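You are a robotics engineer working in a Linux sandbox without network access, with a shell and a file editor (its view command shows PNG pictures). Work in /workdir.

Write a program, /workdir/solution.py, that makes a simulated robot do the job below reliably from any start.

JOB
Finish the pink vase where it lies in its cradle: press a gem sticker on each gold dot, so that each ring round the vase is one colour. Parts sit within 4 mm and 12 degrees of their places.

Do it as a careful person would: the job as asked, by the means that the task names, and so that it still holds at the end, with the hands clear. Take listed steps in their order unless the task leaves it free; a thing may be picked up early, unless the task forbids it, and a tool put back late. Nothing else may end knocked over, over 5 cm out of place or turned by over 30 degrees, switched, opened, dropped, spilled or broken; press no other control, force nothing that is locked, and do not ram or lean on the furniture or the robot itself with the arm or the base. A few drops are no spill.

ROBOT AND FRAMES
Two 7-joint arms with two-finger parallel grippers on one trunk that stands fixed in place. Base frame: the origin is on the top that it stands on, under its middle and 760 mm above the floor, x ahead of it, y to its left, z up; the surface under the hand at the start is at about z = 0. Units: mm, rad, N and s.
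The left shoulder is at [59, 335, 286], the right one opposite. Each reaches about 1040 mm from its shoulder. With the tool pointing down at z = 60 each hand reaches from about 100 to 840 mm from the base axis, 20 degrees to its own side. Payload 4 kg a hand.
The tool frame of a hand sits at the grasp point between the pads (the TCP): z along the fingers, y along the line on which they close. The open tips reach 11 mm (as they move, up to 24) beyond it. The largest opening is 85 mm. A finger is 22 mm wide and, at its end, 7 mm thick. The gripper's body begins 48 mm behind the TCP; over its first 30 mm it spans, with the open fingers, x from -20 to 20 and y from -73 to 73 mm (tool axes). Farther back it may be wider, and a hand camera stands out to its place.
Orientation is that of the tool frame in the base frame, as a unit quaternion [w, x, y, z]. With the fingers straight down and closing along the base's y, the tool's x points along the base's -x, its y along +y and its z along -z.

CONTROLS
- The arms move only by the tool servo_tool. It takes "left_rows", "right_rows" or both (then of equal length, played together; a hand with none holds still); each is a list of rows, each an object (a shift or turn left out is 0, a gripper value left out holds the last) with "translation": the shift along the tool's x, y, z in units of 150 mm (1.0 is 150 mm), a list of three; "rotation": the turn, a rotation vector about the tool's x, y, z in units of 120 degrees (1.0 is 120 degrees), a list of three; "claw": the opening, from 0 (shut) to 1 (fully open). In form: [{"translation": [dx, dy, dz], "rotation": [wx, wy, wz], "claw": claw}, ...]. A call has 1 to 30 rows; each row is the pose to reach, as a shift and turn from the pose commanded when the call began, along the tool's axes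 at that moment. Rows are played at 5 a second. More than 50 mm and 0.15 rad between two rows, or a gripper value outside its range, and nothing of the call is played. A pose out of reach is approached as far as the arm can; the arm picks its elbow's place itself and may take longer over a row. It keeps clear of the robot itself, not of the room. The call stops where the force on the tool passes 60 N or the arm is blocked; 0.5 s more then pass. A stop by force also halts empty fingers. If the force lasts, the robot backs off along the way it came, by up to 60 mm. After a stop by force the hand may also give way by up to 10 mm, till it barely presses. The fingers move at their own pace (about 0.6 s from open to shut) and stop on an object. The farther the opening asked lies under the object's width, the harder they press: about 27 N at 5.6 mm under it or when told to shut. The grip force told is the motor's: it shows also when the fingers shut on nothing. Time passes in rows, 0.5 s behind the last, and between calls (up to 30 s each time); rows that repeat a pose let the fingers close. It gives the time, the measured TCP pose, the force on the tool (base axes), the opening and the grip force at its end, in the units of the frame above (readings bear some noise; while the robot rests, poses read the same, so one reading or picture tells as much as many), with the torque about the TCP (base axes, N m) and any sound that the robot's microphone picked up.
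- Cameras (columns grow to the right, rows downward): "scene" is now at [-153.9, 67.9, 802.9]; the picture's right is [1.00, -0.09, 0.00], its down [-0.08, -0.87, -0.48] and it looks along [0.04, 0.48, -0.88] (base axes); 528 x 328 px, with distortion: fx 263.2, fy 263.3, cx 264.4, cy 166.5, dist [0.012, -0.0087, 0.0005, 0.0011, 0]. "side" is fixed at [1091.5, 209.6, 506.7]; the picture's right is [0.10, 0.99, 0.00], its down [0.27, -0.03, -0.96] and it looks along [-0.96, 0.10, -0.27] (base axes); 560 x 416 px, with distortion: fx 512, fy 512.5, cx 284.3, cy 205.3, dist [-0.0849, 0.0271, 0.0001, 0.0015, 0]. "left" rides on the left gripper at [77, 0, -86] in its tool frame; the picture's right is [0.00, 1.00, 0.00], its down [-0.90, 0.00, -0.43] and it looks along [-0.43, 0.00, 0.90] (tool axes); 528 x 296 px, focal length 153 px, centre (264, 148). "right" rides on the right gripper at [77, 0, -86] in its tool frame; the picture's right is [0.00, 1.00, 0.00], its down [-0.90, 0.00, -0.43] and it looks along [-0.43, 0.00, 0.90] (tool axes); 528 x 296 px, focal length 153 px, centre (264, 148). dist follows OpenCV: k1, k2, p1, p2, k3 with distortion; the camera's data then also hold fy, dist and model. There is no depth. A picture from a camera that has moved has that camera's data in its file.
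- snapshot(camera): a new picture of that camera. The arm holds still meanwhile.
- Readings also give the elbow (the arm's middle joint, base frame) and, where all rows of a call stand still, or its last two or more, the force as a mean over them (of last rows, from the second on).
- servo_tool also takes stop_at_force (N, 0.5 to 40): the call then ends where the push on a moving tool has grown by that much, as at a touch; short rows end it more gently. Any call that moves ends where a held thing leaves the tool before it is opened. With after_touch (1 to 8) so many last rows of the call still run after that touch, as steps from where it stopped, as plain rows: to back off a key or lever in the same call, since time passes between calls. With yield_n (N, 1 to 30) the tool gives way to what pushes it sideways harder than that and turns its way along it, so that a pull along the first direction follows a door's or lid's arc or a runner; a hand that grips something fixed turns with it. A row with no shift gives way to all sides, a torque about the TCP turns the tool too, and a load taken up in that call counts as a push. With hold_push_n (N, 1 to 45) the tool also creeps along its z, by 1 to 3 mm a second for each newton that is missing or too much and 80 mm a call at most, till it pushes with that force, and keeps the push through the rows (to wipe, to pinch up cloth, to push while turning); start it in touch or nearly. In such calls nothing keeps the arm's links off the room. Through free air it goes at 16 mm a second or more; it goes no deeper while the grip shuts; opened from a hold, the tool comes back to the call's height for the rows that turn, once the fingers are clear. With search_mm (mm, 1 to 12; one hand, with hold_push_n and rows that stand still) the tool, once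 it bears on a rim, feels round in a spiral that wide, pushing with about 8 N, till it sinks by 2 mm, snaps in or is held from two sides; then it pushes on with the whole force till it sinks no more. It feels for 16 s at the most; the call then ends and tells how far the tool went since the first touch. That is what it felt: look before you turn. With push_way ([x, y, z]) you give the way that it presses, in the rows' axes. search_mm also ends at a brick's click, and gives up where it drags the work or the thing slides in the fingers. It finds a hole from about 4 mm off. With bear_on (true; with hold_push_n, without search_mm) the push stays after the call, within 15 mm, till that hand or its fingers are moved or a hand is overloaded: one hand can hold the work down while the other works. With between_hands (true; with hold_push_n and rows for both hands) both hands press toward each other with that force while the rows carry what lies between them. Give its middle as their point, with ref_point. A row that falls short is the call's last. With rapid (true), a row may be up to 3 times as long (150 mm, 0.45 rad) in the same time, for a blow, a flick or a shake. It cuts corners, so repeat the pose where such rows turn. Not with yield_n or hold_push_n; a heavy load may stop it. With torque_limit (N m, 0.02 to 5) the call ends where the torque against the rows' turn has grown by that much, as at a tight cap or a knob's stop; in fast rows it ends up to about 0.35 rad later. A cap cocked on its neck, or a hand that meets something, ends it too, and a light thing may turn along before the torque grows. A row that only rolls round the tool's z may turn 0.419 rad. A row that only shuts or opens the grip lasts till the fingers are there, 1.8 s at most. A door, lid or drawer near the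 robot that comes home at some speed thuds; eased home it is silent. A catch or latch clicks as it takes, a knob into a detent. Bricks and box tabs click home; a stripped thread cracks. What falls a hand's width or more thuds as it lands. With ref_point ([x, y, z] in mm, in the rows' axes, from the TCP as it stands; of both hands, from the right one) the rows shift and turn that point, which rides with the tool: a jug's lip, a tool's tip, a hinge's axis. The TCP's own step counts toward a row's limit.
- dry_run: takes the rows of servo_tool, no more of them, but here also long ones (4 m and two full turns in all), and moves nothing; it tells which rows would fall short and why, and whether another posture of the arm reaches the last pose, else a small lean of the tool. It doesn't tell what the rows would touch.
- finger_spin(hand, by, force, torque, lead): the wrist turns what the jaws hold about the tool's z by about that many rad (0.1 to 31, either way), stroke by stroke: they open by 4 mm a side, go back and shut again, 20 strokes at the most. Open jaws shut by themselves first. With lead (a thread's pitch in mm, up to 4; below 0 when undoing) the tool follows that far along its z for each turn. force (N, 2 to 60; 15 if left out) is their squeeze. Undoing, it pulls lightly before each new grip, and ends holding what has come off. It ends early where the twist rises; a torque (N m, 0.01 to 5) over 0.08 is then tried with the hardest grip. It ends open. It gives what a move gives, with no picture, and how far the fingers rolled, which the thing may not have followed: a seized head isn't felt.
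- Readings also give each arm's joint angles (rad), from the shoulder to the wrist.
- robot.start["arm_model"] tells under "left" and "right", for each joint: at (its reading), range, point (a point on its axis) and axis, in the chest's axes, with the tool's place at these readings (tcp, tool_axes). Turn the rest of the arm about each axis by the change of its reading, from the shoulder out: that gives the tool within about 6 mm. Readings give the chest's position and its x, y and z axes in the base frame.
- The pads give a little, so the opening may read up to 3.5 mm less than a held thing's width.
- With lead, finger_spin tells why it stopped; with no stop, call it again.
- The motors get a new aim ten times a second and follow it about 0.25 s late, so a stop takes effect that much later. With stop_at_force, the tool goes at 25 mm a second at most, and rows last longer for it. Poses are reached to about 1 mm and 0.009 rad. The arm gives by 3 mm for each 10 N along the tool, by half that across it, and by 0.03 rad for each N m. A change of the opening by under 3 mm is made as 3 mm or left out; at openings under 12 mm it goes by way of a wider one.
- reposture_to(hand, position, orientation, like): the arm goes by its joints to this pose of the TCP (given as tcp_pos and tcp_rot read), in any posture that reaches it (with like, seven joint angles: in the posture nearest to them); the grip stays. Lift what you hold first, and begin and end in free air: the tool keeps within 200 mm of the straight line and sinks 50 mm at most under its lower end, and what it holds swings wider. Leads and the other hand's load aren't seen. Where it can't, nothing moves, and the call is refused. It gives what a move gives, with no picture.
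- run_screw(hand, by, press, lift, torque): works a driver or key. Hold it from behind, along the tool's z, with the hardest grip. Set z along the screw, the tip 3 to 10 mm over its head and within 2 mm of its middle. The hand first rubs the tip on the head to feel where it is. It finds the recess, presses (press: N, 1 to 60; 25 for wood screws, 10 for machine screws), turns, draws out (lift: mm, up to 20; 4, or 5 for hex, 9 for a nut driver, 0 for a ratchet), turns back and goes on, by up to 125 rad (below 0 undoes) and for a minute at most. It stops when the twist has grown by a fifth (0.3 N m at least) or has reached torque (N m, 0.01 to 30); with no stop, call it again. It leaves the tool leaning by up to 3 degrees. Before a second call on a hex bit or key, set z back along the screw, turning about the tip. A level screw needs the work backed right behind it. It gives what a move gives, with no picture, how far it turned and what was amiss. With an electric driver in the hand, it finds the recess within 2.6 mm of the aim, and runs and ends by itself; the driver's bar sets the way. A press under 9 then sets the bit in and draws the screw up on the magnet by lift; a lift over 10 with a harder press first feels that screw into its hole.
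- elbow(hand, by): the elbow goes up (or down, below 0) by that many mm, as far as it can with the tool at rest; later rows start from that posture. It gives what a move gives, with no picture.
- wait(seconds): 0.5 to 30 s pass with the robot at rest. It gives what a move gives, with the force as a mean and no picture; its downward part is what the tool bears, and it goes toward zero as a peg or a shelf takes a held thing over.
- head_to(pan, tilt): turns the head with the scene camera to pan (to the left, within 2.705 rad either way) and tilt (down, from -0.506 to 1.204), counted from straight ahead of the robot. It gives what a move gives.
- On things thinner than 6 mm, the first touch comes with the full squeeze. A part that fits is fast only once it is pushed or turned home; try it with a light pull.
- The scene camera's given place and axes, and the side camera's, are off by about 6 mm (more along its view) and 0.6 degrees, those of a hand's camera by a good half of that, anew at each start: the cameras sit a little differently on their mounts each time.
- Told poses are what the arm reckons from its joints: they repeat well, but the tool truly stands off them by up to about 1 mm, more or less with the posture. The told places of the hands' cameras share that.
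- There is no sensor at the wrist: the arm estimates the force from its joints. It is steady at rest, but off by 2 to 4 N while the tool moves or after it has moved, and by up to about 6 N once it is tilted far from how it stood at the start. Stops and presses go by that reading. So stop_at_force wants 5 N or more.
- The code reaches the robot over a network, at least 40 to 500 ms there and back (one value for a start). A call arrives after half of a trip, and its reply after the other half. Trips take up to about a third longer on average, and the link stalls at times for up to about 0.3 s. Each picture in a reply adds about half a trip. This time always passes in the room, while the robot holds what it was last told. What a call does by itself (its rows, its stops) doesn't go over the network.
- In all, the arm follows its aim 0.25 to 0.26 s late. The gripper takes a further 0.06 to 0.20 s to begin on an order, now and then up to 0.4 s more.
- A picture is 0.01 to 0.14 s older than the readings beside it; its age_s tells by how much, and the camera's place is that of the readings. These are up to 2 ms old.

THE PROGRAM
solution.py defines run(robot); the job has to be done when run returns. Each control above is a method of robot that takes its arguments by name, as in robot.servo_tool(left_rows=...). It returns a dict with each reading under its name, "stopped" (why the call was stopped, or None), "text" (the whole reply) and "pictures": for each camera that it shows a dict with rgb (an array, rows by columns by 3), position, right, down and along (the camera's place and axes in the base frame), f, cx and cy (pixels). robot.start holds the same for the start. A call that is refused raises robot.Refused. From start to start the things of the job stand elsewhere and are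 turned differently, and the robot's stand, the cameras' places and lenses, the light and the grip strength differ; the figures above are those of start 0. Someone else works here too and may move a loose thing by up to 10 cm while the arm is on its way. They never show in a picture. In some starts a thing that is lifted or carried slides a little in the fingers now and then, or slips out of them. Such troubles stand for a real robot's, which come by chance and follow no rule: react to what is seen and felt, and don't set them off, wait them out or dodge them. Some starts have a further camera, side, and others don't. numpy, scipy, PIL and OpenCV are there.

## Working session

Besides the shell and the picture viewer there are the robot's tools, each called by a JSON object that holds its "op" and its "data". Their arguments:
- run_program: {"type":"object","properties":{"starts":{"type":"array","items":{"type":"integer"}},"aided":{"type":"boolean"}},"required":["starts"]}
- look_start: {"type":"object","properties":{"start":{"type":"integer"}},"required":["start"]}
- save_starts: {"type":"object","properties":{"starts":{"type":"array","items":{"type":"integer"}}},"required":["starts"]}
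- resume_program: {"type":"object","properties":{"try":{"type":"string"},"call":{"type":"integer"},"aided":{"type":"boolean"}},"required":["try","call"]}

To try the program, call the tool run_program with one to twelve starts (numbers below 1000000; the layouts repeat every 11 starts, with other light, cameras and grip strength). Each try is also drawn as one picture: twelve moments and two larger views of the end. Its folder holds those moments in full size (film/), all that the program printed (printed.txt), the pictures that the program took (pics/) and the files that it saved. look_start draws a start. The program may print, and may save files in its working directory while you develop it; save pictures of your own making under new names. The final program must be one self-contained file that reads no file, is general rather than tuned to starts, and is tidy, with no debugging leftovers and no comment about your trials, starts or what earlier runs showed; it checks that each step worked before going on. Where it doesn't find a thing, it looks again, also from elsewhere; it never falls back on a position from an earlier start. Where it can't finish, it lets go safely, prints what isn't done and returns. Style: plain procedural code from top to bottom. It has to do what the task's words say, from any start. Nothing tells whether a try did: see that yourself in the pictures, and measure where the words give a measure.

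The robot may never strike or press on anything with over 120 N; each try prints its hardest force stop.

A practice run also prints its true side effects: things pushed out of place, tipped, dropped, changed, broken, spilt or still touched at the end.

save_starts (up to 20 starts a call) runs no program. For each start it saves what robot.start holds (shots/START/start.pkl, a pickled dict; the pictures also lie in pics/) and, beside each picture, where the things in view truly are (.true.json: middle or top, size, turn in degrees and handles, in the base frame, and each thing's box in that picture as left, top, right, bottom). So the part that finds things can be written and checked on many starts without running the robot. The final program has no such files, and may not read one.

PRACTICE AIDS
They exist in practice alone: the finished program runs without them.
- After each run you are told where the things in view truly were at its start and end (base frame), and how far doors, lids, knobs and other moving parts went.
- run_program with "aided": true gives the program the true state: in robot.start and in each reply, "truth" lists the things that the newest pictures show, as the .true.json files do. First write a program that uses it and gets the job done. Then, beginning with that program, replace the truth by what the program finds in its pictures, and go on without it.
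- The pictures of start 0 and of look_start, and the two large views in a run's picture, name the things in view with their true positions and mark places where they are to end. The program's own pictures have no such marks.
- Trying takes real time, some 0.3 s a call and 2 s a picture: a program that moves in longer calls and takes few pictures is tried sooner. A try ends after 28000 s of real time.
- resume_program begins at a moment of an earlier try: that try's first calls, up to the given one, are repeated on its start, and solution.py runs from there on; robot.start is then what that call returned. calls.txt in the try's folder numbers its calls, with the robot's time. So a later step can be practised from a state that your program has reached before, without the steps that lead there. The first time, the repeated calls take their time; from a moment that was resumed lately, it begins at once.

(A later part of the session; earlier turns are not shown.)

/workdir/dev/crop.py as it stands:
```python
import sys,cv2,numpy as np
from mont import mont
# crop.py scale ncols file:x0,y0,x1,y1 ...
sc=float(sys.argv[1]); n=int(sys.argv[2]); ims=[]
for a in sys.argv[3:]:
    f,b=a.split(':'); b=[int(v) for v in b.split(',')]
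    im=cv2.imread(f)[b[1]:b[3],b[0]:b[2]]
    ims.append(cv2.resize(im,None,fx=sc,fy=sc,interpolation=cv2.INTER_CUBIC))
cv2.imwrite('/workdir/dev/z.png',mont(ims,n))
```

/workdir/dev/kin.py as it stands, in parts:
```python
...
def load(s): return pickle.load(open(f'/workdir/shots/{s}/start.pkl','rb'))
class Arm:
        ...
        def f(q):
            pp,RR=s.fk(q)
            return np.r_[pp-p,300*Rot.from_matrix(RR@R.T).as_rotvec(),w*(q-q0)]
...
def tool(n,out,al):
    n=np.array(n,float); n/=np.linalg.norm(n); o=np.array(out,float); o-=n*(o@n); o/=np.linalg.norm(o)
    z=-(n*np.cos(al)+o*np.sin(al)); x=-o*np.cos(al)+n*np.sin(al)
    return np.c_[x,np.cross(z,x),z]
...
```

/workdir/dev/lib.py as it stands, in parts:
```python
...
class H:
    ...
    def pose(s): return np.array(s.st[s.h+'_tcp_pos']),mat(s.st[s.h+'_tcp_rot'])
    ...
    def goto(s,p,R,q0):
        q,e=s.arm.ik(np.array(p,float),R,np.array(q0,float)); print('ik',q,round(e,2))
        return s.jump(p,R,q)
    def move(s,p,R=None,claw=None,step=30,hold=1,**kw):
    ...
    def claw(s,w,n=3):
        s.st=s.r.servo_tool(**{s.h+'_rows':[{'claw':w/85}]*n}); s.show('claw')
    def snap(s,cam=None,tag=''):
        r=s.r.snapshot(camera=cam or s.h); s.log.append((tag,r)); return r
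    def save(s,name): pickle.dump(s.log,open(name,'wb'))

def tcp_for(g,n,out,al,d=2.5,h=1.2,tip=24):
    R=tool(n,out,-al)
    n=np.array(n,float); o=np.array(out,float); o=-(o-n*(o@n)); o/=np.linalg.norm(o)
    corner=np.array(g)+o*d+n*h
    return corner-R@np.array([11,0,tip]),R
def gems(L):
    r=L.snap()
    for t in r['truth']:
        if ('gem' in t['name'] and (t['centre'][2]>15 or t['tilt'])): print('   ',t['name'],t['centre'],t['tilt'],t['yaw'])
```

{"op": "run_program", "data": {"starts": [0], "aided": true}}

```text
start 0: the program ran to its end; ended at 182 s after 127 calls; force stops 0; side effects: none; picture: runs/006_start0/film.png
truly, at the start (base frame, mm): gem sticker middle [5.0, 717.0, 14.0], turned -98.0 degrees; gem sticker middle [54.0, 210.0, 14.0], turned -65.0 degrees; gem sticker middle [12.0, 766.0, 14.0], turned -98.0 degrees; gem sticker middle [75.0, 164.0, 14.0], turned -65.0 degrees; gem sticker middle [98.0, 704.0, 14.0], turned -98.0 degrees; gem sticker middle [97.0, 229.0, 14.0], turned -65.0 degrees; gem sticker middle [105.0, 754.0, 14.0], turned -98.0 degrees; gem sticker middle [11.0, 190.0, 14.0], turned -65.0 degrees; gem sticker middle [32.0, 144.0, 14.0], turned -65.0 degrees; gem sticker middle [58.0, 760.0, 14.0], turned -98.0 degrees; gem sticker middle [52.0, 710.0, 14.0], turned -98.0 degrees; table tripod middle [264.0, 84.0, 67.0], turned 8.0 degrees; tripod leg middle [336.0, 94.0, 26.0], turned to -0.0 degrees (shut 0.0, open 62.0); tripod leg middle [237.0, 18.0, 26.0], turned to -0.0 degrees (shut 0.0, open 62.0); medium vase middle [429.0, 388.0, 96.0], turned -90.0 degrees; tripod leg middle [221.0, 141.0, 26.0], turned to -0.0 degrees (shut 0.0, open 62.0)
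truly, at the end (base frame, mm): gem sticker middle [5.0, 717.0, 14.0], turned -98.0 degrees; gem sticker middle [54.0, 210.0, 14.0], turned -65.0 degrees; gem sticker middle [114.0, 481.0, 102.0], turned -94.0 degrees; gem sticker middle [75.0, 164.0, 14.0], turned -65.0 degrees; gem sticker middle [47.0, 541.0, 96.0], turned -52.0 degrees; gem sticker middle [97.0, 229.0, 14.0], turned -65.0 degrees; gem sticker middle [105.0, 753.0, 14.0], turned -98.0 degrees; gem sticker middle [11.0, 190.0, 14.0], turned -65.0 degrees; gem sticker middle [32.0, 144.0, 14.0], turned -65.0 degrees; gem sticker middle [115.0, 529.0, 101.0], turned -105.0 degrees; gem sticker middle [52.0, 710.0, 14.0], turned -98.0 degrees; pink vase middle [85.0, 505.0, 60.0], turned -90.0 degrees; marbled cradle middle [85.0, 505.0, 22.0], turned -90.0 degrees; sticker tile middle [55.0, 735.0, 5.0], turned -98.0 degrees; table tripod middle [264.0, 84.0, 67.0], turned 8.0 degrees; tripod leg middle [336.0, 94.0, 26.0], turned to -0.0 degrees (shut 0.0, open 62.0)
truly, parts that move: tripod leg turns from 0 (shut) to 62 (open) degrees: -0 at the start, -0 to -0 on the way, -0 at the end; tripod leg turns from 0 (shut) to 62 (open) degrees: -0 at the start, -0 to -0 on the way, -0 at the end; tripod leg turns from 0 (shut) to 62 (open) degrees: -0 at the start, -0 to -0 on the way, -0 at the end; tripod leg turns from 0 (shut) to 62 (open) degrees: -0 at the start, -0 to -0 on the way, -0 at the end
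ik [-1.12  0.04  0.01  1.75 -0.    1.36 -0.02] 0.0
ik [-1.59  0.51 -0.    1.94  0.    0.69  0.01] 0.0
grip 19.5 [0.1  0.03 0.09] [-0.1, -0.7, 1.2]
peel 0.4:0.1/1.2N 0.8:1.1/0.1N 1.2:1.0/0.1N 1.6:1.0/0.1N 2.0:1.9/0.1N 2.4:1.9/0.1N 2.8:3.1/-0.1N
press 1.0:1.0/-0.2N 0.3:-0.1/-0.7N -0.4:-0.0/-0.9N -1.1:-0.4/3.4N -1.8:-0.4/3.2N -2.5:-0.4/6.7N -3.2:-0.4/9.3N -3.9:-0.4/9.3N -4.6:-0.4/12.9N
    gem sticker [104.0, 529.0, 108.0] 22 -98.0
pull -3.6:-0.5/9.5N -3.2:-0.5/9.3N -2.8:-0.4/6.8N -2.4:-0.5/6.8N -2.0:-0.5/6.7N -1.6:-0.5/4.1N -1.2:-0.6/3.8N -0.8:-0.6/3.7N -0.4:-0.6/0.7N -0.0:-0.6/0.7N 0.4:0.5/0.5N 0.8:0.4/0.5N 1.2:0.4/0.4N 1.6:2.0/-0.5N 2.0:2.0/-0.4N 2.4:2.8/-0.7N 2.8:2.7/-0.7N 3.2:2.7/-0.7N 3.6:3.5/-0.2N
    gem sticker [104.0, 529.0, 111.0] 22 -98.0
press 1.0:1.6/0.0N 0.3:0.5/0.9N -0.4:-0.4/0.5N -1.1:-0.4/0.7N -1.8:-0.5/3.6N -2.5:-0.5/6.5N -3.2:-0.5/9.3N -3.9:-0.5/9.2N -4.6:-0.5/11.9N -5.3:-0.6/12.9N
    gem sticker [117.0, 529.0, 100.0] 38 -104.0
grip 19.5 [ 0.1   0.33 -0.21] [-0.1, -0.7, 1.1]
press 1.0:1.5/0.2N 0.3:0.6/-0.3N -0.4:-0.5/1.4N -1.1:-0.5/1.5N -1.8:-0.6/3.9N -2.5:-0.5/7.4N -3.2:-0.6/10.1N -3.9:-0.6/10.1N -4.6:-0.7/14.1N
    gem sticker [103.0, 481.0, 108.0] 22 -97.0
    gem sticker [117.0, 529.0, 100.0] 38 -105.0
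side 3.0:3.2/0.7N 3.5:3.2/0.7N 4.0:3.9/-0.2N 4.5:4.3/1.1N 5.0:5.1/-0.3N 5.5:5.1/-0.4N 6.0:6.1/-1.4N 6.5:6.0/-1.5N 7.0:6.9/-0.6N 7.5:6.9/-0.6N
    gem sticker [114.0, 480.0, 102.0] 43 -94.0
    gem sticker [115.0, 529.0, 101.0] 43 -105.0
grip 19.5 [-0.1  -0.17 -0.51] [0.0, -0.5, 0.2]
press 1.0:0.7/1.7N
    gem sticker [114.0, 480.0, 102.0] 43 -94.0
    gem sticker [48.0, 540.0, 96.0] 52 -44.0
    gem sticker [115.0, 529.0, 101.0] 43 -105.0
side 3.0:2.3/-1.4N 3.5:4.0/-0.3N 4.0:3.8/-0.1N 4.5:3.8/-0.3N 5.0:4.7/-0.2N 5.5:4.7/-0.0N 6.0:6.0/0.2N 6.5:6.0/0.3N 7.0:6.5/0.5N 7.5:7.3/0.1N
    gem sticker [114.0, 481.0, 102.0] 44 -94.0
    gem sticker [47.0, 541.0, 96.0] 56 -52.0
    gem sticker [115.0, 529.0, 101.0] 44 -105.0
```

```bash
cd /workdir; cat >> dev/lib.py <<'E'
STD=None
def ramp(L,p,R,n,ks,tag,lim=99):
    o=[]
    for k in ks:
        L.move(p+k*n,R,hold=2); f=np.array(L.st['left_contact_force'])@n
        o.append('%.1f:%.1f/%.1fN'%(k,(L.pose()[0]-p)@n,f))
        extra=[x for x in L.st['text'].split('\n') if not x.startswith(('left','right','clock','chest','head'))]
        if extra: o.append(str(extra))
        if f>lim: break
    print(tag,' '.join(o)); return k
E
cat > solution.py <<'E'
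import sys; sys.path.insert(0,'/workdir/dev')
from lib import *
def run(robot):
    L=H(robot,'left'); L.quiet=True
    d=np.radians; q0=[-1.57,.5,0,1.6,0,1.3,0]; up=np.array([0,0,1.])
    L.goto([200,620,330],tool([0,0,1],[-.45,-1,0],0),[-1.1,.2,0,1.6,0,1.3,0])
    R=tool([0,0,1],[0,-1,0],0)
    L.goto([55,735,100],R,q0)
    al=d(3)
    for g,y,ph in [([105,754,9],577,22.5)]:
        p,R=tcp_for(g,[0,0,1],[0,-1,0],al,d=10,h=1.2)
        L.move(p+[0,0,150],R,claw=30);L.move(p+[0,0,25],R,hold=4); L.move(p+[0,0,5],R);  L.move(p,R,hold=2)
        L.claw(0,5); print('grip',L.st['left_width'],L.pose()[0]-p,L.st['left_contact_force'])
        L.move(p+[0,0,20],R); L.move(p+[0,-40,150],R)
        n=np.array([np.sin(d(ph)),0,np.cos(d(ph))]); g=np.array([85,y,64])+42*n
        p,R=tcp_for(g,n,[0,-1,0],al,d=10,h=1.2)
        L.move(p+30*n,R,hold=1); L.snap(); L.move(p+4*n,R,hold=2); L.snap()
        for F in [17,24,32]:
            k=ramp(L,p,R,n,np.arange(-2,-14,-1.5),'press',F)
            robot.wait(seconds=3); gems(L)
            ramp(L,p,R,n,np.arange(-2,4,.7),'pull'); gems(L)
        k=ramp(L,p,R,n,np.arange(-2,-14,-1.5),'press',20)
        L.claw(28,4); L.move(p+25*n,R); gems(L)
    L.save('log.pkl')
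E
```

```text
(no output)
```

{"op": "run_program", "data": {"starts": [0], "aided": true}}

```text
start 0: the program ran to its end; ended at 112 s after 78 calls; force stops 0; side effects: none; picture: runs/007_start0/film.png
truly, at the start (base frame, mm): gem sticker middle [5.0, 717.0, 14.0], turned -98.0 degrees; gem sticker middle [54.0, 210.0, 14.0], turned -65.0 degrees; gem sticker middle [12.0, 766.0, 14.0], turned -98.0 degrees; gem sticker middle [75.0, 164.0, 14.0], turned -65.0 degrees; gem sticker middle [98.0, 704.0, 14.0], turned -98.0 degrees; gem sticker middle [97.0, 229.0, 14.0], turned -65.0 degrees; gem sticker middle [105.0, 754.0, 14.0], turned -98.0 degrees; gem sticker middle [11.0, 190.0, 14.0], turned -65.0 degrees; gem sticker middle [32.0, 144.0, 14.0], turned -65.0 degrees; gem sticker middle [58.0, 760.0, 14.0], turned -98.0 degrees; gem sticker middle [52.0, 710.0, 14.0], turned -98.0 degrees; table tripod middle [264.0, 84.0, 67.0], turned 8.0 degrees; tripod leg middle [336.0, 94.0, 26.0], turned to -0.0 degrees (shut 0.0, open 62.0); tripod leg middle [237.0, 18.0, 26.0], turned to -0.0 degrees (shut 0.0, open 62.0); medium vase middle [429.0, 388.0, 96.0], turned -90.0 degrees; tripod leg middle [221.0, 141.0, 26.0], turned to -0.0 degrees (shut 0.0, open 62.0)
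truly, at the end (base frame, mm): gem sticker middle [5.0, 717.0, 14.0], turned -98.0 degrees; gem sticker middle [54.0, 210.0, 14.0], turned -65.0 degrees; gem sticker middle [12.0, 766.0, 14.0], turned -98.0 degrees; gem sticker middle [75.0, 164.0, 14.0], turned -65.0 degrees; gem sticker middle [98.0, 704.0, 14.0], turned -98.0 degrees; gem sticker middle [97.0, 229.0, 14.0], turned -65.0 degrees; gem sticker middle [116.0, 582.0, 99.0], turned -112.0 degrees; gem sticker middle [11.0, 190.0, 14.0], turned -65.0 degrees; gem sticker middle [32.0, 144.0, 14.0], turned -65.0 degrees; gem sticker middle [58.0, 760.0, 14.0], turned -98.0 degrees; gem sticker middle [52.0, 710.0, 14.0], turned -98.0 degrees; pink vase middle [84.0, 506.0, 60.0], turned -90.0 degrees; marbled cradle middle [84.0, 506.0, 22.0], turned -90.0 degrees; sticker tile middle [55.0, 735.0, 5.0], turned -98.0 degrees; polishing cloth middle [278.0, 683.0, 1.0], its own corners [[171.0, 780.0, 1.0], [179.0, 582.0, 1.0], [378.0, 590.0, 1.0], [370.0, 787.0, 1.0]], 100% lying open; table tripod middle [264.0, 84.0, 67.0], turned 8.0 degrees
truly, parts that move: tripod leg turns from 0 (shut) to 62 (open) degrees: -0 at the start, -0 to -0 on the way, -0 at the end; tripod leg turns from 0 (shut) to 62 (open) degrees: -0 at the start, -0 to -0 on the way, -0 at the end; tripod leg turns from 0 (shut) to 62 (open) degrees: -0 at the start, -0 to -0 on the way, -0 at the end
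ik [-1.12  0.04  0.01  1.75 -0.    1.36 -0.02] 0.0
ik [-1.59  0.51 -0.    1.94  0.    0.69  0.01] 0.0
grip 19.5 [ 0.3   0.13 -0.14] [0.6, 0.1, 1.3]
press -2.0:-0.6/4.2N -3.5:-0.4/9.0N -5.0:-0.5/12.2N -6.5:-0.6/17.5N
    gem sticker [104.0, 577.0, 108.0] 22 -98.0
pull -2.0:-0.5/6.5N -1.3:-0.5/3.7N -0.6:-0.5/0.9N 0.1:-0.5/0.8N 0.8:0.4/0.1N 1.5:1.7/-0.3N 2.2:1.7/-0.3N 2.9:2.5/0.2N 3.6:3.4/0.3N
    gem sticker [105.0, 577.0, 111.0] 22 -98.0
press -2.0:-0.3/4.8N -3.5:-0.3/10.3N -5.0:-0.4/12.4N -6.5:-0.4/15.7N -8.0:-0.6/20.2N -9.5:-1.8/21.6N -11.0:-1.9/23.9N -12.5:-2.1/28.7N
    gem sticker [104.0, 578.0, 107.0] 22 -98.0
pull -2.0:-1.8/1.6N -1.3:-1.7/-0.1N -0.6:-1.0/0.3N 0.1:0.2/0.3N 0.8:0.2/0.3N 1.5:1.6/0.6N 2.2:1.5/0.6N 2.9:2.5/0.5N 3.6:3.4/0.5N
    gem sticker [106.0, 577.0, 113.0] 22 -98.0
press -2.0:-1.8/2.0N -3.5:-2.0/5.9N -5.0:-2.1/9.3N -6.5:-2.2/11.9N -8.0:-2.2/15.1N -9.5:-2.3/20.4N -11.0:-2.4/23.7N -12.5:-2.4/29.4N
    gem sticker [103.0, 577.0, 108.0] 23 -98.0
pull -2.0:-1.8/2.3N -1.3:-1.7/1.1N -0.6:-0.7/0.6N 0.1:-0.8/0.7N 0.8:0.4/0.3N 1.5:1.5/0.4N 2.2:1.4/0.4N 2.9:3.0/-0.4N 3.6:3.0/-0.5N
    gem sticker [106.0, 578.0, 112.0] 22 -99.0
press -2.0:-1.8/0.6N -3.5:-1.9/5.4N -5.0:-2.1/8.9N -6.5:-2.2/11.5N -8.0:-2.3/17.3N -9.5:-2.5/20.0N
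    gem sticker [116.0, 582.0, 99.0] 45 -112.0
```

```bash
cd /workdir; P=runs/007_start0/pics; ls $P/*.png | tail -10 | tr '\n' ' '; python3 dev/crop.py 3 3 $(ls $P/*_left.png | tail -9 | sed -n '1p;2p;3p;4p;7p;9p' | sed 's/$/:190,90,340,230/'); python3 - <<'E'
import pickle
log=pickle.load(open('/workdir/runs/007_start0/log.pkl','rb'))
for t in log[2][1]['truth']:
    if t['centre'][2]>15: print(t)
E
```

```text
runs/007_start0/pics/000_side.png runs/007_start0/pics/014_left.png runs/007_start0/pics/017_left.png runs/007_start0/pics/024_left.png runs/007_start0/pics/037_left.png runs/007_start0/pics/049_left.png runs/007_start0/pics/062_left.png runs/007_start0/pics/074_left.png runs/007_start0/pics/087_left.png runs/007_start0/pics/098_left.png {'name': 'gem sticker', 'centre': [104.0, 577.0, 108.0], 'size': [20.0, 20.0, 11.0], 'yaw': -98.0, 'tilt': 22, 'foot_top_z': [98.0, 117.0]}
{'name': 'pink vase', 'centre': [85.0, 505.0, 60.0], 'size': [190.0, 101.0, 93.0], 'yaw': -90.0, 'tilt': 0, 'foot_top_z': [13.0, 106.0]}
{'name': 'marbled cradle', 'centre': [85.0, 505.0, 22.0], 'size': [210.0, 100.0, 45.0], 'yaw': -90.0, 'tilt': 0, 'foot_top_z': [0.0, 45.0]}
{'name': 'table tripod', 'centre': [264.0, 84.0, 67.0], 'size': [34.0, 34.0, 58.0], 'yaw': 8.0, 'tilt': 0, 'foot_top_z': [38.0, 96.0]}
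```

View /workdir/dev/z.png

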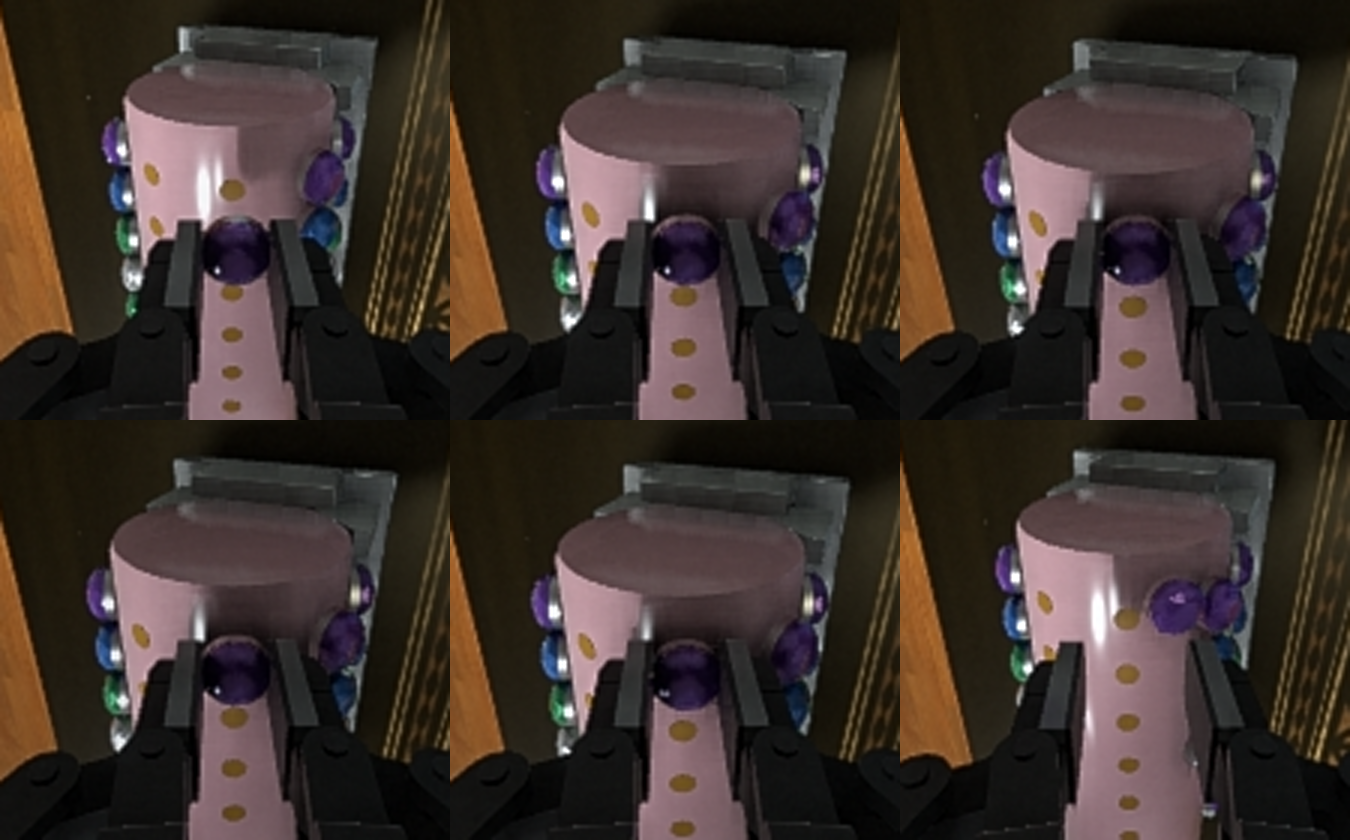

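```bash
cd /workdir; cat > solution.py <<'E'
import sys; sys.path.insert(0,'/workdir/dev')
from lib import *
def run(robot):
    L=H(robot,'left'); L.quiet=True
    d=np.radians; q0=[-1.57,.5,0,1.6,0,1.3,0]; up=np.array([0,0,1.])
    L.goto([200,620,330],tool([0,0,1],[-.45,-1,0],0),[-1.1,.2,0,1.6,0,1.3,0])
    R=tool([0,0,1],[0,-1,0],0)
    L.goto([55,735,100],R,q0)
    al=d(15)
    for g,y,ph,F in [([105,754,9],577,22.5,10),([5,717,9],577,-22.5,2),([58,760,9],529,22.5,5),([12,766,9],529,-22.5,15),([98,704,9],470,-22.5,10),([52,710,9],481,22.5,10)]:
        p,R=tcp_for(g,[0,0,1],[0,-1,0],al,d=5,h=1.2)
        L.move(p+[0,0,150],R,claw=30);L.move(p+[0,0,25],R,hold=4); L.move(p+[0,0,5],R);  L.move(p,R,hold=2)
        L.claw(0,5); print('grip',L.st['left_width'],L.pose()[0]-p,L.st['left_contact_force'])
        L.move(p+[0,0,20],R); L.move(p+[0,-40,150],R)
        n=np.array([np.sin(d(ph)),0,np.cos(d(ph))]); g=np.array([85,y,64])+42*n
        p,R=tcp_for(g,n,[0,-1,0],al,d=5,h=1.2)
        L.move(p+30*n,R,hold=1); L.move(p+4*n,R,hold=2)
        k=ramp(L,p,R,n,np.arange(0,-14,-1.),'press',F)
        robot.wait(seconds=2)
        if k<-1.5: ramp(L,p,R,n,[-1.3],'ease')
        L.claw(28,4); L.move(p+25*n,R); gems(L)
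        L.move(p+[0,30,70],R)
    robot.wait(seconds=30); gems(L)
    L.save('log.pkl')
E
```

```text
(no output)
```

{"op": "run_program", "data": {"starts": [0], "aided": true}}

```text
start 0: the program ran to its end; ended at 218 s after 118 calls; force stops 0; side effects: vase gem on the floor; picture: runs/008_start0/film.png
truly, at the start (base frame, mm): gem sticker middle [5.0, 717.0, 14.0], turned -98.0 degrees; gem sticker middle [54.0, 210.0, 14.0], turned -65.0 degrees; gem sticker middle [12.0, 766.0, 14.0], turned -98.0 degrees; gem sticker middle [75.0, 164.0, 14.0], turned -65.0 degrees; gem sticker middle [98.0, 704.0, 14.0], turned -98.0 degrees; gem sticker middle [97.0, 229.0, 14.0], turned -65.0 degrees; gem sticker middle [105.0, 754.0, 14.0], turned -98.0 degrees; gem sticker middle [11.0, 190.0, 14.0], turned -65.0 degrees; gem sticker middle [32.0, 144.0, 14.0], turned -65.0 degrees; gem sticker middle [58.0, 760.0, 14.0], turned -98.0 degrees; gem sticker middle [52.0, 710.0, 14.0], turned -98.0 degrees; table tripod middle [264.0, 84.0, 67.0], turned 8.0 degrees; tripod leg middle [336.0, 94.0, 26.0], turned to -0.0 degrees (shut 0.0, open 62.0); tripod leg middle [237.0, 18.0, 26.0], turned to -0.0 degrees (shut 0.0, open 62.0); medium vase middle [429.0, 388.0, 96.0], turned -90.0 degrees; tripod leg middle [221.0, 141.0, 26.0], turned to -0.0 degrees (shut 0.0, open 62.0)
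truly, at the end (base frame, mm): gem sticker middle [67.0, 577.0, 108.0], turned -97.0 degrees; gem sticker middle [54.0, 210.0, 14.0], turned -65.0 degrees; gem sticker middle [54.0, 529.0, 100.0], turned -99.0 degrees; gem sticker middle [75.0, 164.0, 14.0], turned -65.0 degrees; gem sticker middle [51.0, 470.0, 97.0], turned -114.0 degrees; gem sticker middle [97.0, 229.0, 14.0], turned -65.0 degrees; gem sticker middle [104.0, 577.0, 108.0], turned -97.0 degrees; gem sticker middle [11.0, 190.0, 14.0], turned -65.0 degrees; gem sticker middle [32.0, 144.0, 14.0], turned -65.0 degrees; gem sticker middle [117.0, 528.0, 100.0], turned -98.0 degrees; gem sticker middle [1123.0, 718.0, -755.0], turned -33.0 degrees; pink vase middle [85.0, 505.0, 60.0], turned -90.0 degrees; marbled cradle middle [85.0, 505.0, 22.0], turned -90.0 degrees; table tripod middle [264.0, 84.0, 67.0], turned 8.0 degrees; sticker tile middle [55.0, 735.0, 5.0], turned -98.0 degrees; tripod leg middle [336.0, 94.0, 26.0], turned to -0.0 degrees (shut 0.0, open 62.0)
truly, parts that move: tripod leg turns from 0 (shut) to 62 (open) degrees: -0 at the start, -0 to -0 on the way, -0 at the end; tripod leg turns from 0 (shut) to 62 (open) degrees: -0 at the start, -0 to -0 on the way, -0 at the end; tripod leg turns from 0 (shut) to 62 (open) degrees: -0 at the start, -0 to -0 on the way, -0 at the end; tripod leg turns from 0 (shut) to 62 (open) degrees: -0 at the start, -0 to -0 on the way, -0 at the end
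ik [-1.12  0.04  0.01  1.75 -0.    1.36 -0.02] 0.0
ik [-1.59  0.51 -0.    1.94  0.    0.69  0.01] 0.0
grip 19.5 [ 0.1  -0.29 -0.13] [-0.4, -0.2, 1.7]
press 0.0:0.2/-1.0N -1.0:-0.1/1.5N -2.0:-0.1/6.9N -3.0:-0.1/7.1N -4.0:-0.2/12.5N
ease -1.3:-0.2/3.5N
    gem sticker [104.0, 577.0, 108.0] 22 -97.0
grip 19.5 [ 0.1   0.01 -0.13] [-0.8, -0.2, 0.6]
press 0.0:0.2/1.0N -1.0:-0.2/3.6N
    gem sticker [67.0, 577.0, 108.0] 22 -97.0
    gem sticker [104.0, 577.0, 108.0] 22 -97.0
grip 19.5 [-0.3   0.01 -0.23] [1.3, -1.1, 1.5]
press 0.0:0.2/0.0N -1.0:-0.5/2.4N -2.0:-0.4/5.1N
ease -1.3:-0.4/5.0N
    gem sticker [67.0, 577.0, 108.0] 22 -97.0
    gem sticker [104.0, 577.0, 108.0] 22 -97.0
    gem sticker [117.0, 528.0, 100.0] 45 -98.0
grip 19.5 [-0.1   0.51 -0.13] [1.1, -0.6, 0.6]
press 0.0:-0.2/1.0N -1.0:-0.4/4.1N -2.0:-0.4/7.7N -3.0:-0.4/10.5N -4.0:-0.4/14.2N -5.0:-0.4/17.0N
ease -1.3:-0.5/4.9N
    gem sticker [67.0, 577.0, 108.0] 22 -97.0
    gem sticker [54.0, 529.0, 100.0] 45 -99.0
    gem sticker [104.0, 577.0, 108.0] 22 -97.0
    gem sticker [117.0, 528.0, 100.0] 45 -98.0
grip 19.5 [ 0.    0.01 -0.33] [1.0, -0.4, 0.1]
press 0.0:-0.3/1.0N -1.0:-0.3/3.5N -2.0:-0.3/7.9N -3.0:-0.3/11.0N
ease -1.3:-0.4/4.9N
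    gem sticker [67.0, 577.0, 108.0] 22 -97.0
    gem sticker [54.0, 529.0, 100.0] 45 -99.0
    gem sticker [51.0, 470.0, 97.0] 45 -114.0
    gem sticker [104.0, 577.0, 108.0] 22 -97.0
    gem sticker [117.0, 528.0, 100.0] 45 -98.0
grip 19.5 [-0.1   0.61 -0.23] [-0.6, 0.1, 1.0]
press 0.0:-0.0/0.1N -1.0:-0.3/3.2N -2.0:-0.3/6.9N -3.0:-0.3/9.7N -4.0:-0.5/13.4N
ease -1.3:-0.4/4.4N
    gem sticker [67.0, 577.0, 108.0] 22 -97.0
    gem sticker [54.0, 529.0, 100.0] 45 -99.0
    gem sticker [51.0, 470.0, 97.0] 45 -114.0
    gem sticker [104.0, 577.0, 108.0] 22 -97.0
    gem sticker [117.0, 528.0, 100.0] 45 -98.0
    gem sticker [471.0, 506.0, 11.0] 102 166.0
    gem sticker [67.0, 577.0, 108.0] 22 -97.0
    gem sticker [54.0, 529.0, 100.0] 45 -99.0
    gem sticker [51.0, 470.0, 97.0] 45 -114.0
    gem sticker [104.0, 577.0, 108.0] 22 -97.0
    gem sticker [117.0, 528.0, 100.0] 45 -98.0
```

```bash
cd /workdir; cat >> dev/lib.py <<'E'
def near(L,g,tag):
    r=L.snap()
    T=[t for t in r['truth'] if 'gem' in t['name']]
    t=min(T,key=lambda t:np.linalg.norm(np.array(t['centre'])-g))
    print('   ',tag,t['centre'],t['tilt'],t['yaw'],L.st[L.h+'_contact_force'],L.st[L.h+'_width'])
E
cat > solution.py <<'E'
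import sys; sys.path.insert(0,'/workdir/dev')
from lib import *
def run(robot):
    L=H(robot,'left'); L.quiet=True
    d=np.radians; q0=[-1.57,.5,0,1.6,0,1.3,0]; up=np.array([0,0,1.])
    L.goto([200,620,330],tool([0,0,1],[-.45,-1,0],0),[-1.1,.2,0,1.6,0,1.3,0])
    R=tool([0,0,1],[0,-1,0],0)
    L.goto([55,735,100],R,q0)
    al=d(15)
    for g,y,ph,F in [([105,754,9],577,-22.5,10),([5,717,9],577,22.5,10),([58,760,9],529,-22.5,10),([12,766,9],481,22.5,10),([98,704,9],529,22.5,10),([52,710,9],505,-22.5,10)]:
        p,R=tcp_for(g,[0,0,1],[0,-1,0],al,d=5,h=1.2)
        L.move(p+[0,0,150],R,claw=30);L.move(p+[0,0,25],R,hold=4); L.move(p+[0,0,5],R);  L.move(p,R,hold=2)
        L.claw(0,5); print('grip',g,y,ph,L.st['left_width'],L.pose()[0]-p,L.st['left_contact_force'])
        L.move(p+[0,0,20],R); L.move(p+[0,-40,150],R)
        n=np.array([np.sin(d(ph)),0,np.cos(d(ph))]); g=np.array([85,y,64])+42*n
        p,R=tcp_for(g,n,[0,-1,0],al,d=5,h=1.2)
        L.move(p+30*n,R,hold=1); L.move(p+4*n,R,hold=2)
        k=ramp(L,p,R,n,np.arange(0,-14,-1.),'press',F)
        robot.wait(seconds=2); near(L,g,'pressed')
        if k<-1.5: ramp(L,p,R,n,[-1.3],'ease')
        L.claw(28,4); near(L,g,'open'); L.move(p+25*n,R); near(L,g,'away')
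        L.move(p+[0,30,70],R)
    gems(L)
    L.save('log.pkl')
E
```

```text
(no output)
```

{"op": "run_program", "data": {"starts": [0], "aided": true}}

```text
start 0: the program ran to its end; ended at 198 s after 134 calls; force stops 0; side effects: none; picture: runs/009_start0/film.png
truly, at the start (base frame, mm): gem sticker middle [5.0, 717.0, 14.0], turned -98.0 degrees; gem sticker middle [54.0, 210.0, 14.0], turned -65.0 degrees; gem sticker middle [12.0, 766.0, 14.0], turned -98.0 degrees; gem sticker middle [75.0, 164.0, 14.0], turned -65.0 degrees; gem sticker middle [98.0, 704.0, 14.0], turned -98.0 degrees; gem sticker middle [97.0, 229.0, 14.0], turned -65.0 degrees; gem sticker middle [105.0, 754.0, 14.0], turned -98.0 degrees; gem sticker middle [11.0, 190.0, 14.0], turned -65.0 degrees; gem sticker middle [32.0, 144.0, 14.0], turned -65.0 degrees; gem sticker middle [58.0, 760.0, 14.0], turned -98.0 degrees; gem sticker middle [52.0, 710.0, 14.0], turned -98.0 degrees; table tripod middle [264.0, 84.0, 67.0], turned 8.0 degrees; tripod leg middle [336.0, 94.0, 26.0], turned to -0.0 degrees (shut 0.0, open 62.0); tripod leg middle [237.0, 18.0, 26.0], turned to -0.0 degrees (shut 0.0, open 62.0); medium vase middle [429.0, 388.0, 96.0], turned -90.0 degrees; tripod leg middle [221.0, 141.0, 26.0], turned to -0.0 degrees (shut 0.0, open 62.0)
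truly, at the end (base frame, mm): gem sticker middle [118.0, 582.0, 99.0], turned -114.0 degrees; gem sticker middle [54.0, 210.0, 14.0], turned -65.0 degrees; gem sticker middle [103.0, 481.0, 108.0], turned -97.0 degrees; gem sticker middle [75.0, 164.0, 14.0], turned -65.0 degrees; gem sticker middle [117.0, 527.0, 99.0], turned -96.0 degrees; gem sticker middle [97.0, 229.0, 14.0], turned -65.0 degrees; gem sticker middle [-43.0, 673.0, 5.0], turned 68.0 degrees; gem sticker middle [11.0, 190.0, 14.0], turned -65.0 degrees; gem sticker middle [32.0, 144.0, 14.0], turned -65.0 degrees; gem sticker middle [54.0, 531.0, 99.0], turned -93.0 degrees; gem sticker middle [54.0, 504.0, 99.0], turned -109.0 degrees; pink vase middle [85.0, 505.0, 60.0], turned -90.0 degrees; marbled cradle middle [85.0, 505.0, 22.0], turned -90.0 degrees; sticker tile middle [55.0, 735.0, 5.0], turned -98.0 degrees; table tripod middle [264.0, 84.0, 67.0], turned 8.0 degrees; tripod leg middle [336.0, 94.0, 26.0], turned to -0.0 degrees (shut 0.0, open 62.0)
truly, parts that move: tripod leg turns from 0 (shut) to 62 (open) degrees: -0 at the start, -0 to -0 on the way, -0 at the end; tripod leg turns from 0 (shut) to 62 (open) degrees: -0 at the start, -0 to -0 on the way, -0 at the end; tripod leg turns from 0 (shut) to 62 (open) degrees: -0 at the start, -0 to -0 on the way, -0 at the end; tripod leg turns from 0 (shut) to 62 (open) degrees: -0 at the start, -0 to -0 on the way, -0 at the end
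ik [-1.12  0.04  0.01  1.75 -0.    1.36 -0.02] 0.0
ik [-1.59  0.51 -0.    1.94  0.    0.69  0.01] 0.0
grip [105, 754, 9] 577 -22.5 19.5 [ 0.1  -0.29 -0.13] [0.6, -0.7, 1.3]
press 0.0:0.2/0.0N -1.0:-0.2/2.1N -2.0:-0.2/6.6N -3.0:-0.2/8.9N -4.0:-0.2/12.2N
    pressed [67.0, 577.0, 108.0] 23 -97.0 [-4.0, -2.7, 11.6] 19.5
ease -1.3:-0.2/3.8N
    open [63.0, 577.0, 106.0] 22 -98.0 [0.2, -0.5, -0.3] 28.5
    away [99.0, 704.0, 14.0] 0 -98.0 [0.7, -1.2, 0.1] 28.5
grip [5, 717, 9] 577 22.5 19.5 [-0.1  -0.09  0.27] [-0.9, -1.0, -0.4]
press 0.0:0.1/0.7N -1.0:0.1/2.4N -2.0:0.1/6.5N -3.0:0.1/8.4N -4.0:0.1/11.4N
    pressed [104.0, 577.0, 108.0] 22 -97.0 [2.0, -1.7, 11.5] 19.5
ease -1.3:0.1/6.3N
    open [108.0, 577.0, 106.0] 22 -97.0 [-0.4, -0.4, -0.2] 28.5
    away [117.0, 582.0, 99.0] 45 -114.0 [0.4, -0.7, -1.0] 28.5
grip [58, 760, 9] 529 -22.5 19.5 [-0.3   0.31  0.07] [0.0, -0.9, 1.1]
press 0.0:-0.2/0.4N -1.0:-0.2/2.8N -2.0:-0.2/5.9N -3.0:-0.2/9.6N -4.0:-0.2/12.3N
    pressed [67.0, 529.0, 108.0] 23 -97.0 [-2.3, -1.8, 12.4] 19.5
ease -1.3:-0.2/6.1N
    open [63.0, 529.0, 106.0] 22 -97.0 [0.6, -0.3, 0.9] 28.5
    away [54.0, 530.0, 99.0] 45 -93.0 [0.3, -0.2, 0.5] 28.5
grip [12, 766, 9] 481 22.5 19.5 [-0.1   0.31 -0.33] [0.1, -1.0, 0.9]
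press 0.0:0.4/0.3N -1.0:-0.4/4.1N -2.0:-0.3/8.3N -3.0:-0.3/8.3N -4.0:-0.4/10.9N
    pressed [103.0, 481.0, 108.0] 22 -97.0 [4.0, -1.5, 10.1] 19.5
ease -1.3:-0.4/4.3N
    open [103.0, 481.0, 108.0] 22 -97.0 [0.2, -1.5, 0.0] 28.5
    away [103.0, 481.0, 108.0] 22 -97.0 [-1.0, -1.3, 0.0] 28.5
grip [98, 704, 9] 529 22.5 19.5 [ 0.2   0.71 -0.33] [0.4, -0.6, 1.2]
press 0.0:-0.1/1.2N -1.0:-0.5/4.6N -2.0:-0.5/7.3N -3.0:-0.4/10.1N
    pressed [104.0, 529.0, 107.0] 23 -97.0 [2.5, -1.3, 9.9] 19.5
ease -1.3:-0.4/4.9N
    open [108.0, 529.0, 106.0] 22 -98.0 [0.4, -0.9, 0.6] 28.5
    away [117.0, 527.0, 99.0] 45 -96.0 [-0.1, -0.7, 0.0] 28.5
grip [52, 710, 9] 505 -22.5 19.5 [-0.3   0.51 -0.73] [0.4, -0.5, 0.5]
press 0.0:-0.4/0.6N -1.0:-0.8/2.9N -2.0:-0.8/5.1N -3.0:-0.8/7.8N -4.0:-0.8/11.7N
    pressed [67.0, 506.0, 108.0] 23 -97.0 [-5.2, -1.6, 10.5] 19.5
ease -1.3:-0.9/4.9N
    open [63.0, 506.0, 106.0] 22 -99.0 [0.3, -1.2, 0.4] 28.5
    away [54.0, 504.0, 99.0] 45 -109.0 [-0.7, -1.2, 0.1] 28.5
    gem sticker [118.0, 582.0, 99.0] 45 -114.0
    gem sticker [103.0, 481.0, 108.0] 22 -97.0
    gem sticker [117.0, 527.0, 99.0] 45 -96.0
    gem sticker [54.0, 531.0, 99.0] 45 -93.0
    gem sticker [54.0, 504.0, 99.0] 45 -109.0
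```

```bash
cd /workdir; cat >> dev/lib.py <<'E'
def truth_near(L,g):
    r=L.snap()
    T=[t for t in r['truth'] if 'gem' in t['name']]
    return min(T,key=lambda t:np.linalg.norm(np.array(t['centre'])-g))
def attempt(L,y,ph,F,yaw,al,dd=5,hold=2,dx=0):
    d=np.radians
    n=np.array([np.sin(d(ph)),0,np.cos(d(ph))]); g=np.array([85,y,64])+42*n+dx*np.cross([0,1,0],n)
    out=Rot.from_rotvec(n*d(yaw)).apply([0,-1,0])
    p,R=tcp_for(g,n,out,al,d=dd,h=1.2)
    if np.linalg.norm(L.cmd[0]-p)>8:
        L.move(L.cmd[0]+[0,0,25],L.cmd[1]); L.move(p+30*n,R)
    L.move(p+3*n,R,hold=2)
    L.move(p+(-0.3-F*0.33)*n,R,step=1.5,hold=int(hold*5)); f=np.array(L.st['left_contact_force'])@n
    L.move(p-1.0*n,R,hold=2)
    L.claw(27,4); t=truth_near(L,g)
    off=np.array(t['centre'])-(g+5.5*n); ok=np.linalg.norm(off)<2.3
    print('  y',y,'ph',ph,'F',F,round(f,1),'yaw',yaw,'->',t['centre'],t['yaw'],'STUCK' if ok else 'slid')
    if ok: L.move(p+25*n,R); L.move(p+[0,30,70],R)
    else: L.move(p-0.3*n,R); L.claw(0,5); L.move(p+3*n,R)
    return ok
def pick(L,g,al,dd=5):
    p,R=tcp_for(g,[0,0,1],[0,-1,0],al,d=dd,h=1.2)
    L.move(p+[0,0,150],R,claw=30);L.move(p+[0,0,25],R,hold=4); L.move(p+[0,0,5],R);  L.move(p,R,hold=2)
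    L.claw(0,5); print('grip',g,L.st['left_width'])
    L.move(p+[0,0,20],R); L.move(p+[0,-40,150],R)
E
cat > solution.py <<'E'
import sys; sys.path.insert(0,'/workdir/dev')
from lib import *
def run(robot):
    L=H(robot,'left'); L.quiet=True
    d=np.radians; q0=[-1.57,.5,0,1.6,0,1.3,0]; up=np.array([0,0,1.])
    L.goto([200,620,330],tool([0,0,1],[-.45,-1,0],0),[-1.1,.2,0,1.6,0,1.3,0])
    R=tool([0,0,1],[0,-1,0],0)
    L.goto([55,735,100],R,q0)
    al=d(15); P=22.5
    for g,tries in [([98,704,9],[(529,P,10,0),(529,P,10,7),(529,P,10,-8),(529,P,16,0),(481,P,10,0),(529,-P,10,0)]),
                    ([58,760,9],[(529,-P,10,7),(481,P,10,0),(529,P,3,0),(529,P,6,0),(529,P,10,0),(529,P,10,7)]),
                    ([52,710,9],[(505,-P,10,0),(505,-P,10,7),(505,P,10,0),(505,P,10,7)])]:
        pick(L,g,al)
        for y,ph,F,yaw in tries:
            if attempt(L,y,ph,F,yaw,al): break
        else: return
E
```

```text
(no output)
```

{"op": "run_program", "data": {"starts": [0], "aided": true}}

```text
start 0: the program ran to its end; ended at 150 s after 88 calls; force stops 0; side effects: none; picture: runs/010_start0/film.png
truly, at the start (base frame, mm): gem sticker middle [5.0, 717.0, 14.0], turned -98.0 degrees; gem sticker middle [54.0, 210.0, 14.0], turned -65.0 degrees; gem sticker middle [12.0, 766.0, 14.0], turned -98.0 degrees; gem sticker middle [75.0, 164.0, 14.0], turned -65.0 degrees; gem sticker middle [98.0, 704.0, 14.0], turned -98.0 degrees; gem sticker middle [97.0, 229.0, 14.0], turned -65.0 degrees; gem sticker middle [105.0, 754.0, 14.0], turned -98.0 degrees; gem sticker middle [11.0, 190.0, 14.0], turned -65.0 degrees; gem sticker middle [32.0, 144.0, 14.0], turned -65.0 degrees; gem sticker middle [58.0, 760.0, 14.0], turned -98.0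 degrees; gem sticker middle [52.0, 710.0, 14.0], turned -98.0 degrees; table tripod middle [264.0, 84.0, 67.0], turned 8.0 degrees; tripod leg middle [336.0, 94.0, 26.0], turned to -0.0 degrees (shut 0.0, open 62.0); tripod leg middle [237.0, 18.0, 26.0], turned to -0.0 degrees (shut 0.0, open 62.0); medium vase middle [429.0, 388.0, 96.0], turned -90.0 degrees; tripod leg middle [221.0, 141.0, 26.0], turned to -0.0 degrees (shut 0.0, open 62.0)
truly, at the end (base frame, mm): gem sticker middle [5.0, 717.0, 14.0], turned -98.0 degrees; gem sticker middle [54.0, 210.0, 14.0], turned -65.0 degrees; gem sticker middle [12.0, 766.0, 14.0], turned -98.0 degrees; gem sticker middle [75.0, 164.0, 14.0], turned -65.0 degrees; gem sticker middle [104.0, 529.0, 108.0], turned -97.0 degrees; gem sticker middle [97.0, 229.0, 14.0], turned -65.0 degrees; gem sticker middle [105.0, 754.0, 14.0], turned -98.0 degrees; gem sticker middle [11.0, 190.0, 14.0], turned -65.0 degrees; gem sticker middle [32.0, 144.0, 14.0], turned -65.0 degrees; gem sticker middle [108.0, 530.0, 118.0], turned -105.0 degrees; gem sticker middle [104.0, 504.0, 108.0], turned -105.0 degrees; pink vase middle [85.0, 505.0, 60.0], turned -90.0 degrees; marbled cradle middle [85.0, 505.0, 22.0], turned -90.0 degrees; sticker tile middle [55.0, 735.0, 5.0], turned -98.0 degrees; table tripod middle [264.0, 84.0, 67.0], turned 8.0 degrees; polishing cloth middle [278.0, 683.0, 1.0], its own corners [[171.0, 780.0, 1.0], [179.0, 582.0, 1.0], [378.0, 590.0, 1.0], [370.0, 787.0, 1.0]], 100% lying open
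truly, parts that move: tripod leg turns from 0 (shut) to 62 (open) degrees: -0 at the start, -0 to -0 on the way, -0 at the end; tripod leg turns from 0 (shut) to 62 (open) degrees: -0 at the start, -0 to -0 on the way, -0 at the end; tripod leg turns from 0 (shut) to 62 (open) degrees: -0 at the start, -0 to -0 on the way, -0 at the end; tripod leg turns from 0 (shut) to 62 (open) degrees: -0 at the start, -0 to -0 on the way, -0 at the end
ik [-1.12  0.04  0.01  1.75 -0.    1.36 -0.02] 0.0
ik [-1.59  0.51 -0.    1.94  0.    0.69  0.01] 0.0
grip [98, 704, 9] 19.5
  y 529 ph 22.5 F 10 9.3 yaw 0 -> [104.0, 529.0, 108.0] -97.0 STUCK
grip [58, 760, 9] 19.5
  y 529 ph -22.5 F 10 10.6 yaw 7 -> [63.0, 530.0, 106.0] -91.0 slid
  y 481 ph 22.5 F 10 7.9 yaw 0 -> [107.0, 481.0, 106.0] -103.0 slid
  y 529 ph 22.5 F 3 18.9 yaw 0 -> [104.0, 529.0, 108.0] -97.0 STUCK
grip [52, 710, 9] 19.5
  y 505 ph -22.5 F 10 10.9 yaw 0 -> [63.0, 504.0, 106.0] -98.0 slid
  y 505 ph -22.5 F 10 10.6 yaw 7 -> [63.0, 505.0, 106.0] -95.0 slid
  y 505 ph 22.5 F 10 11.8 yaw 0 -> [104.0, 504.0, 108.0] -105.0 STUCK
```

```bash
cd /workdir; cat >> dev/lib.py <<'E'
def attempt2(L,y,ph,F,hold,ease,al,dd=5,w=27,dx=0,keep=False):
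    d=np.radians
    n=np.array([np.sin(d(ph)),0,np.cos(d(ph))]); g=np.array([85,y,64])+42*n+dx*np.cross([0,1,0],n)
    p,R=tcp_for(g,n,[0,-1,0],al,d=dd,h=1.2)
    if np.linalg.norm(L.cmd[0]-p)>8:
        L.move(L.cmd[0]+[0,0,25],L.cmd[1]); L.move(p+30*n,R); L.move(p+3*n,R,hold=2)
    L.move(p+(-0.3-F*0.33)*n,R,step=1.5,hold=int(hold*5)); f=np.array(L.st['left_contact_force'])
    e=R.T@(L.pose()[0]-p)
    if ease: L.move(p-1.0*n,R,hold=2)
    f2=np.array(L.st['left_contact_force'])
    L.claw(w,4); t=truth_near(L,g)
    off=np.array(t['centre'])-(g+5.5*n); ok=np.linalg.norm(off)<2.3
    s=np.cross([0,1,0],n)
    print('  y',y,'ph',ph,'F',F,'hold',hold,'ease',ease,'f n,s,y',np.round([f@n,f@s,f[1]],1),np.round([f2@n,f2@s,f2[1]],1),'->',t['centre'],t['yaw'],'STUCK' if ok else 'slid')
    if keep and ok: return ok
    L.move(p-0.3*n,R); L.claw(0,5); L.move(p+3*n,R)
    return ok
E
cat > solution.py <<'E'
import sys; sys.path.insert(0,'/workdir/dev')
from lib import *
def run(robot):
    L=H(robot,'left'); L.quiet=True
    d=np.radians; q0=[-1.57,.5,0,1.6,0,1.3,0]; up=np.array([0,0,1.])
    L.goto([200,620,330],tool([0,0,1],[-.45,-1,0],0),[-1.1,.2,0,1.6,0,1.3,0])
    R=tool([0,0,1],[0,-1,0],0)
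    L.goto([55,735,100],R,q0)
    al=d(15); P=22.5
    pick(L,[98,704,9],al)
    for y,ph in [(529,P),(529,-P),(469,-P)]:
        for F,hold,ease in [(10,2,0),(4,2,0),(10,2,1),(10,4,0),(1.5,.4,0),(15,2,0),(6,.4,0)]:
            attempt2(L,y,ph,F,hold,ease,al)
E
```

```text
(no output)
```

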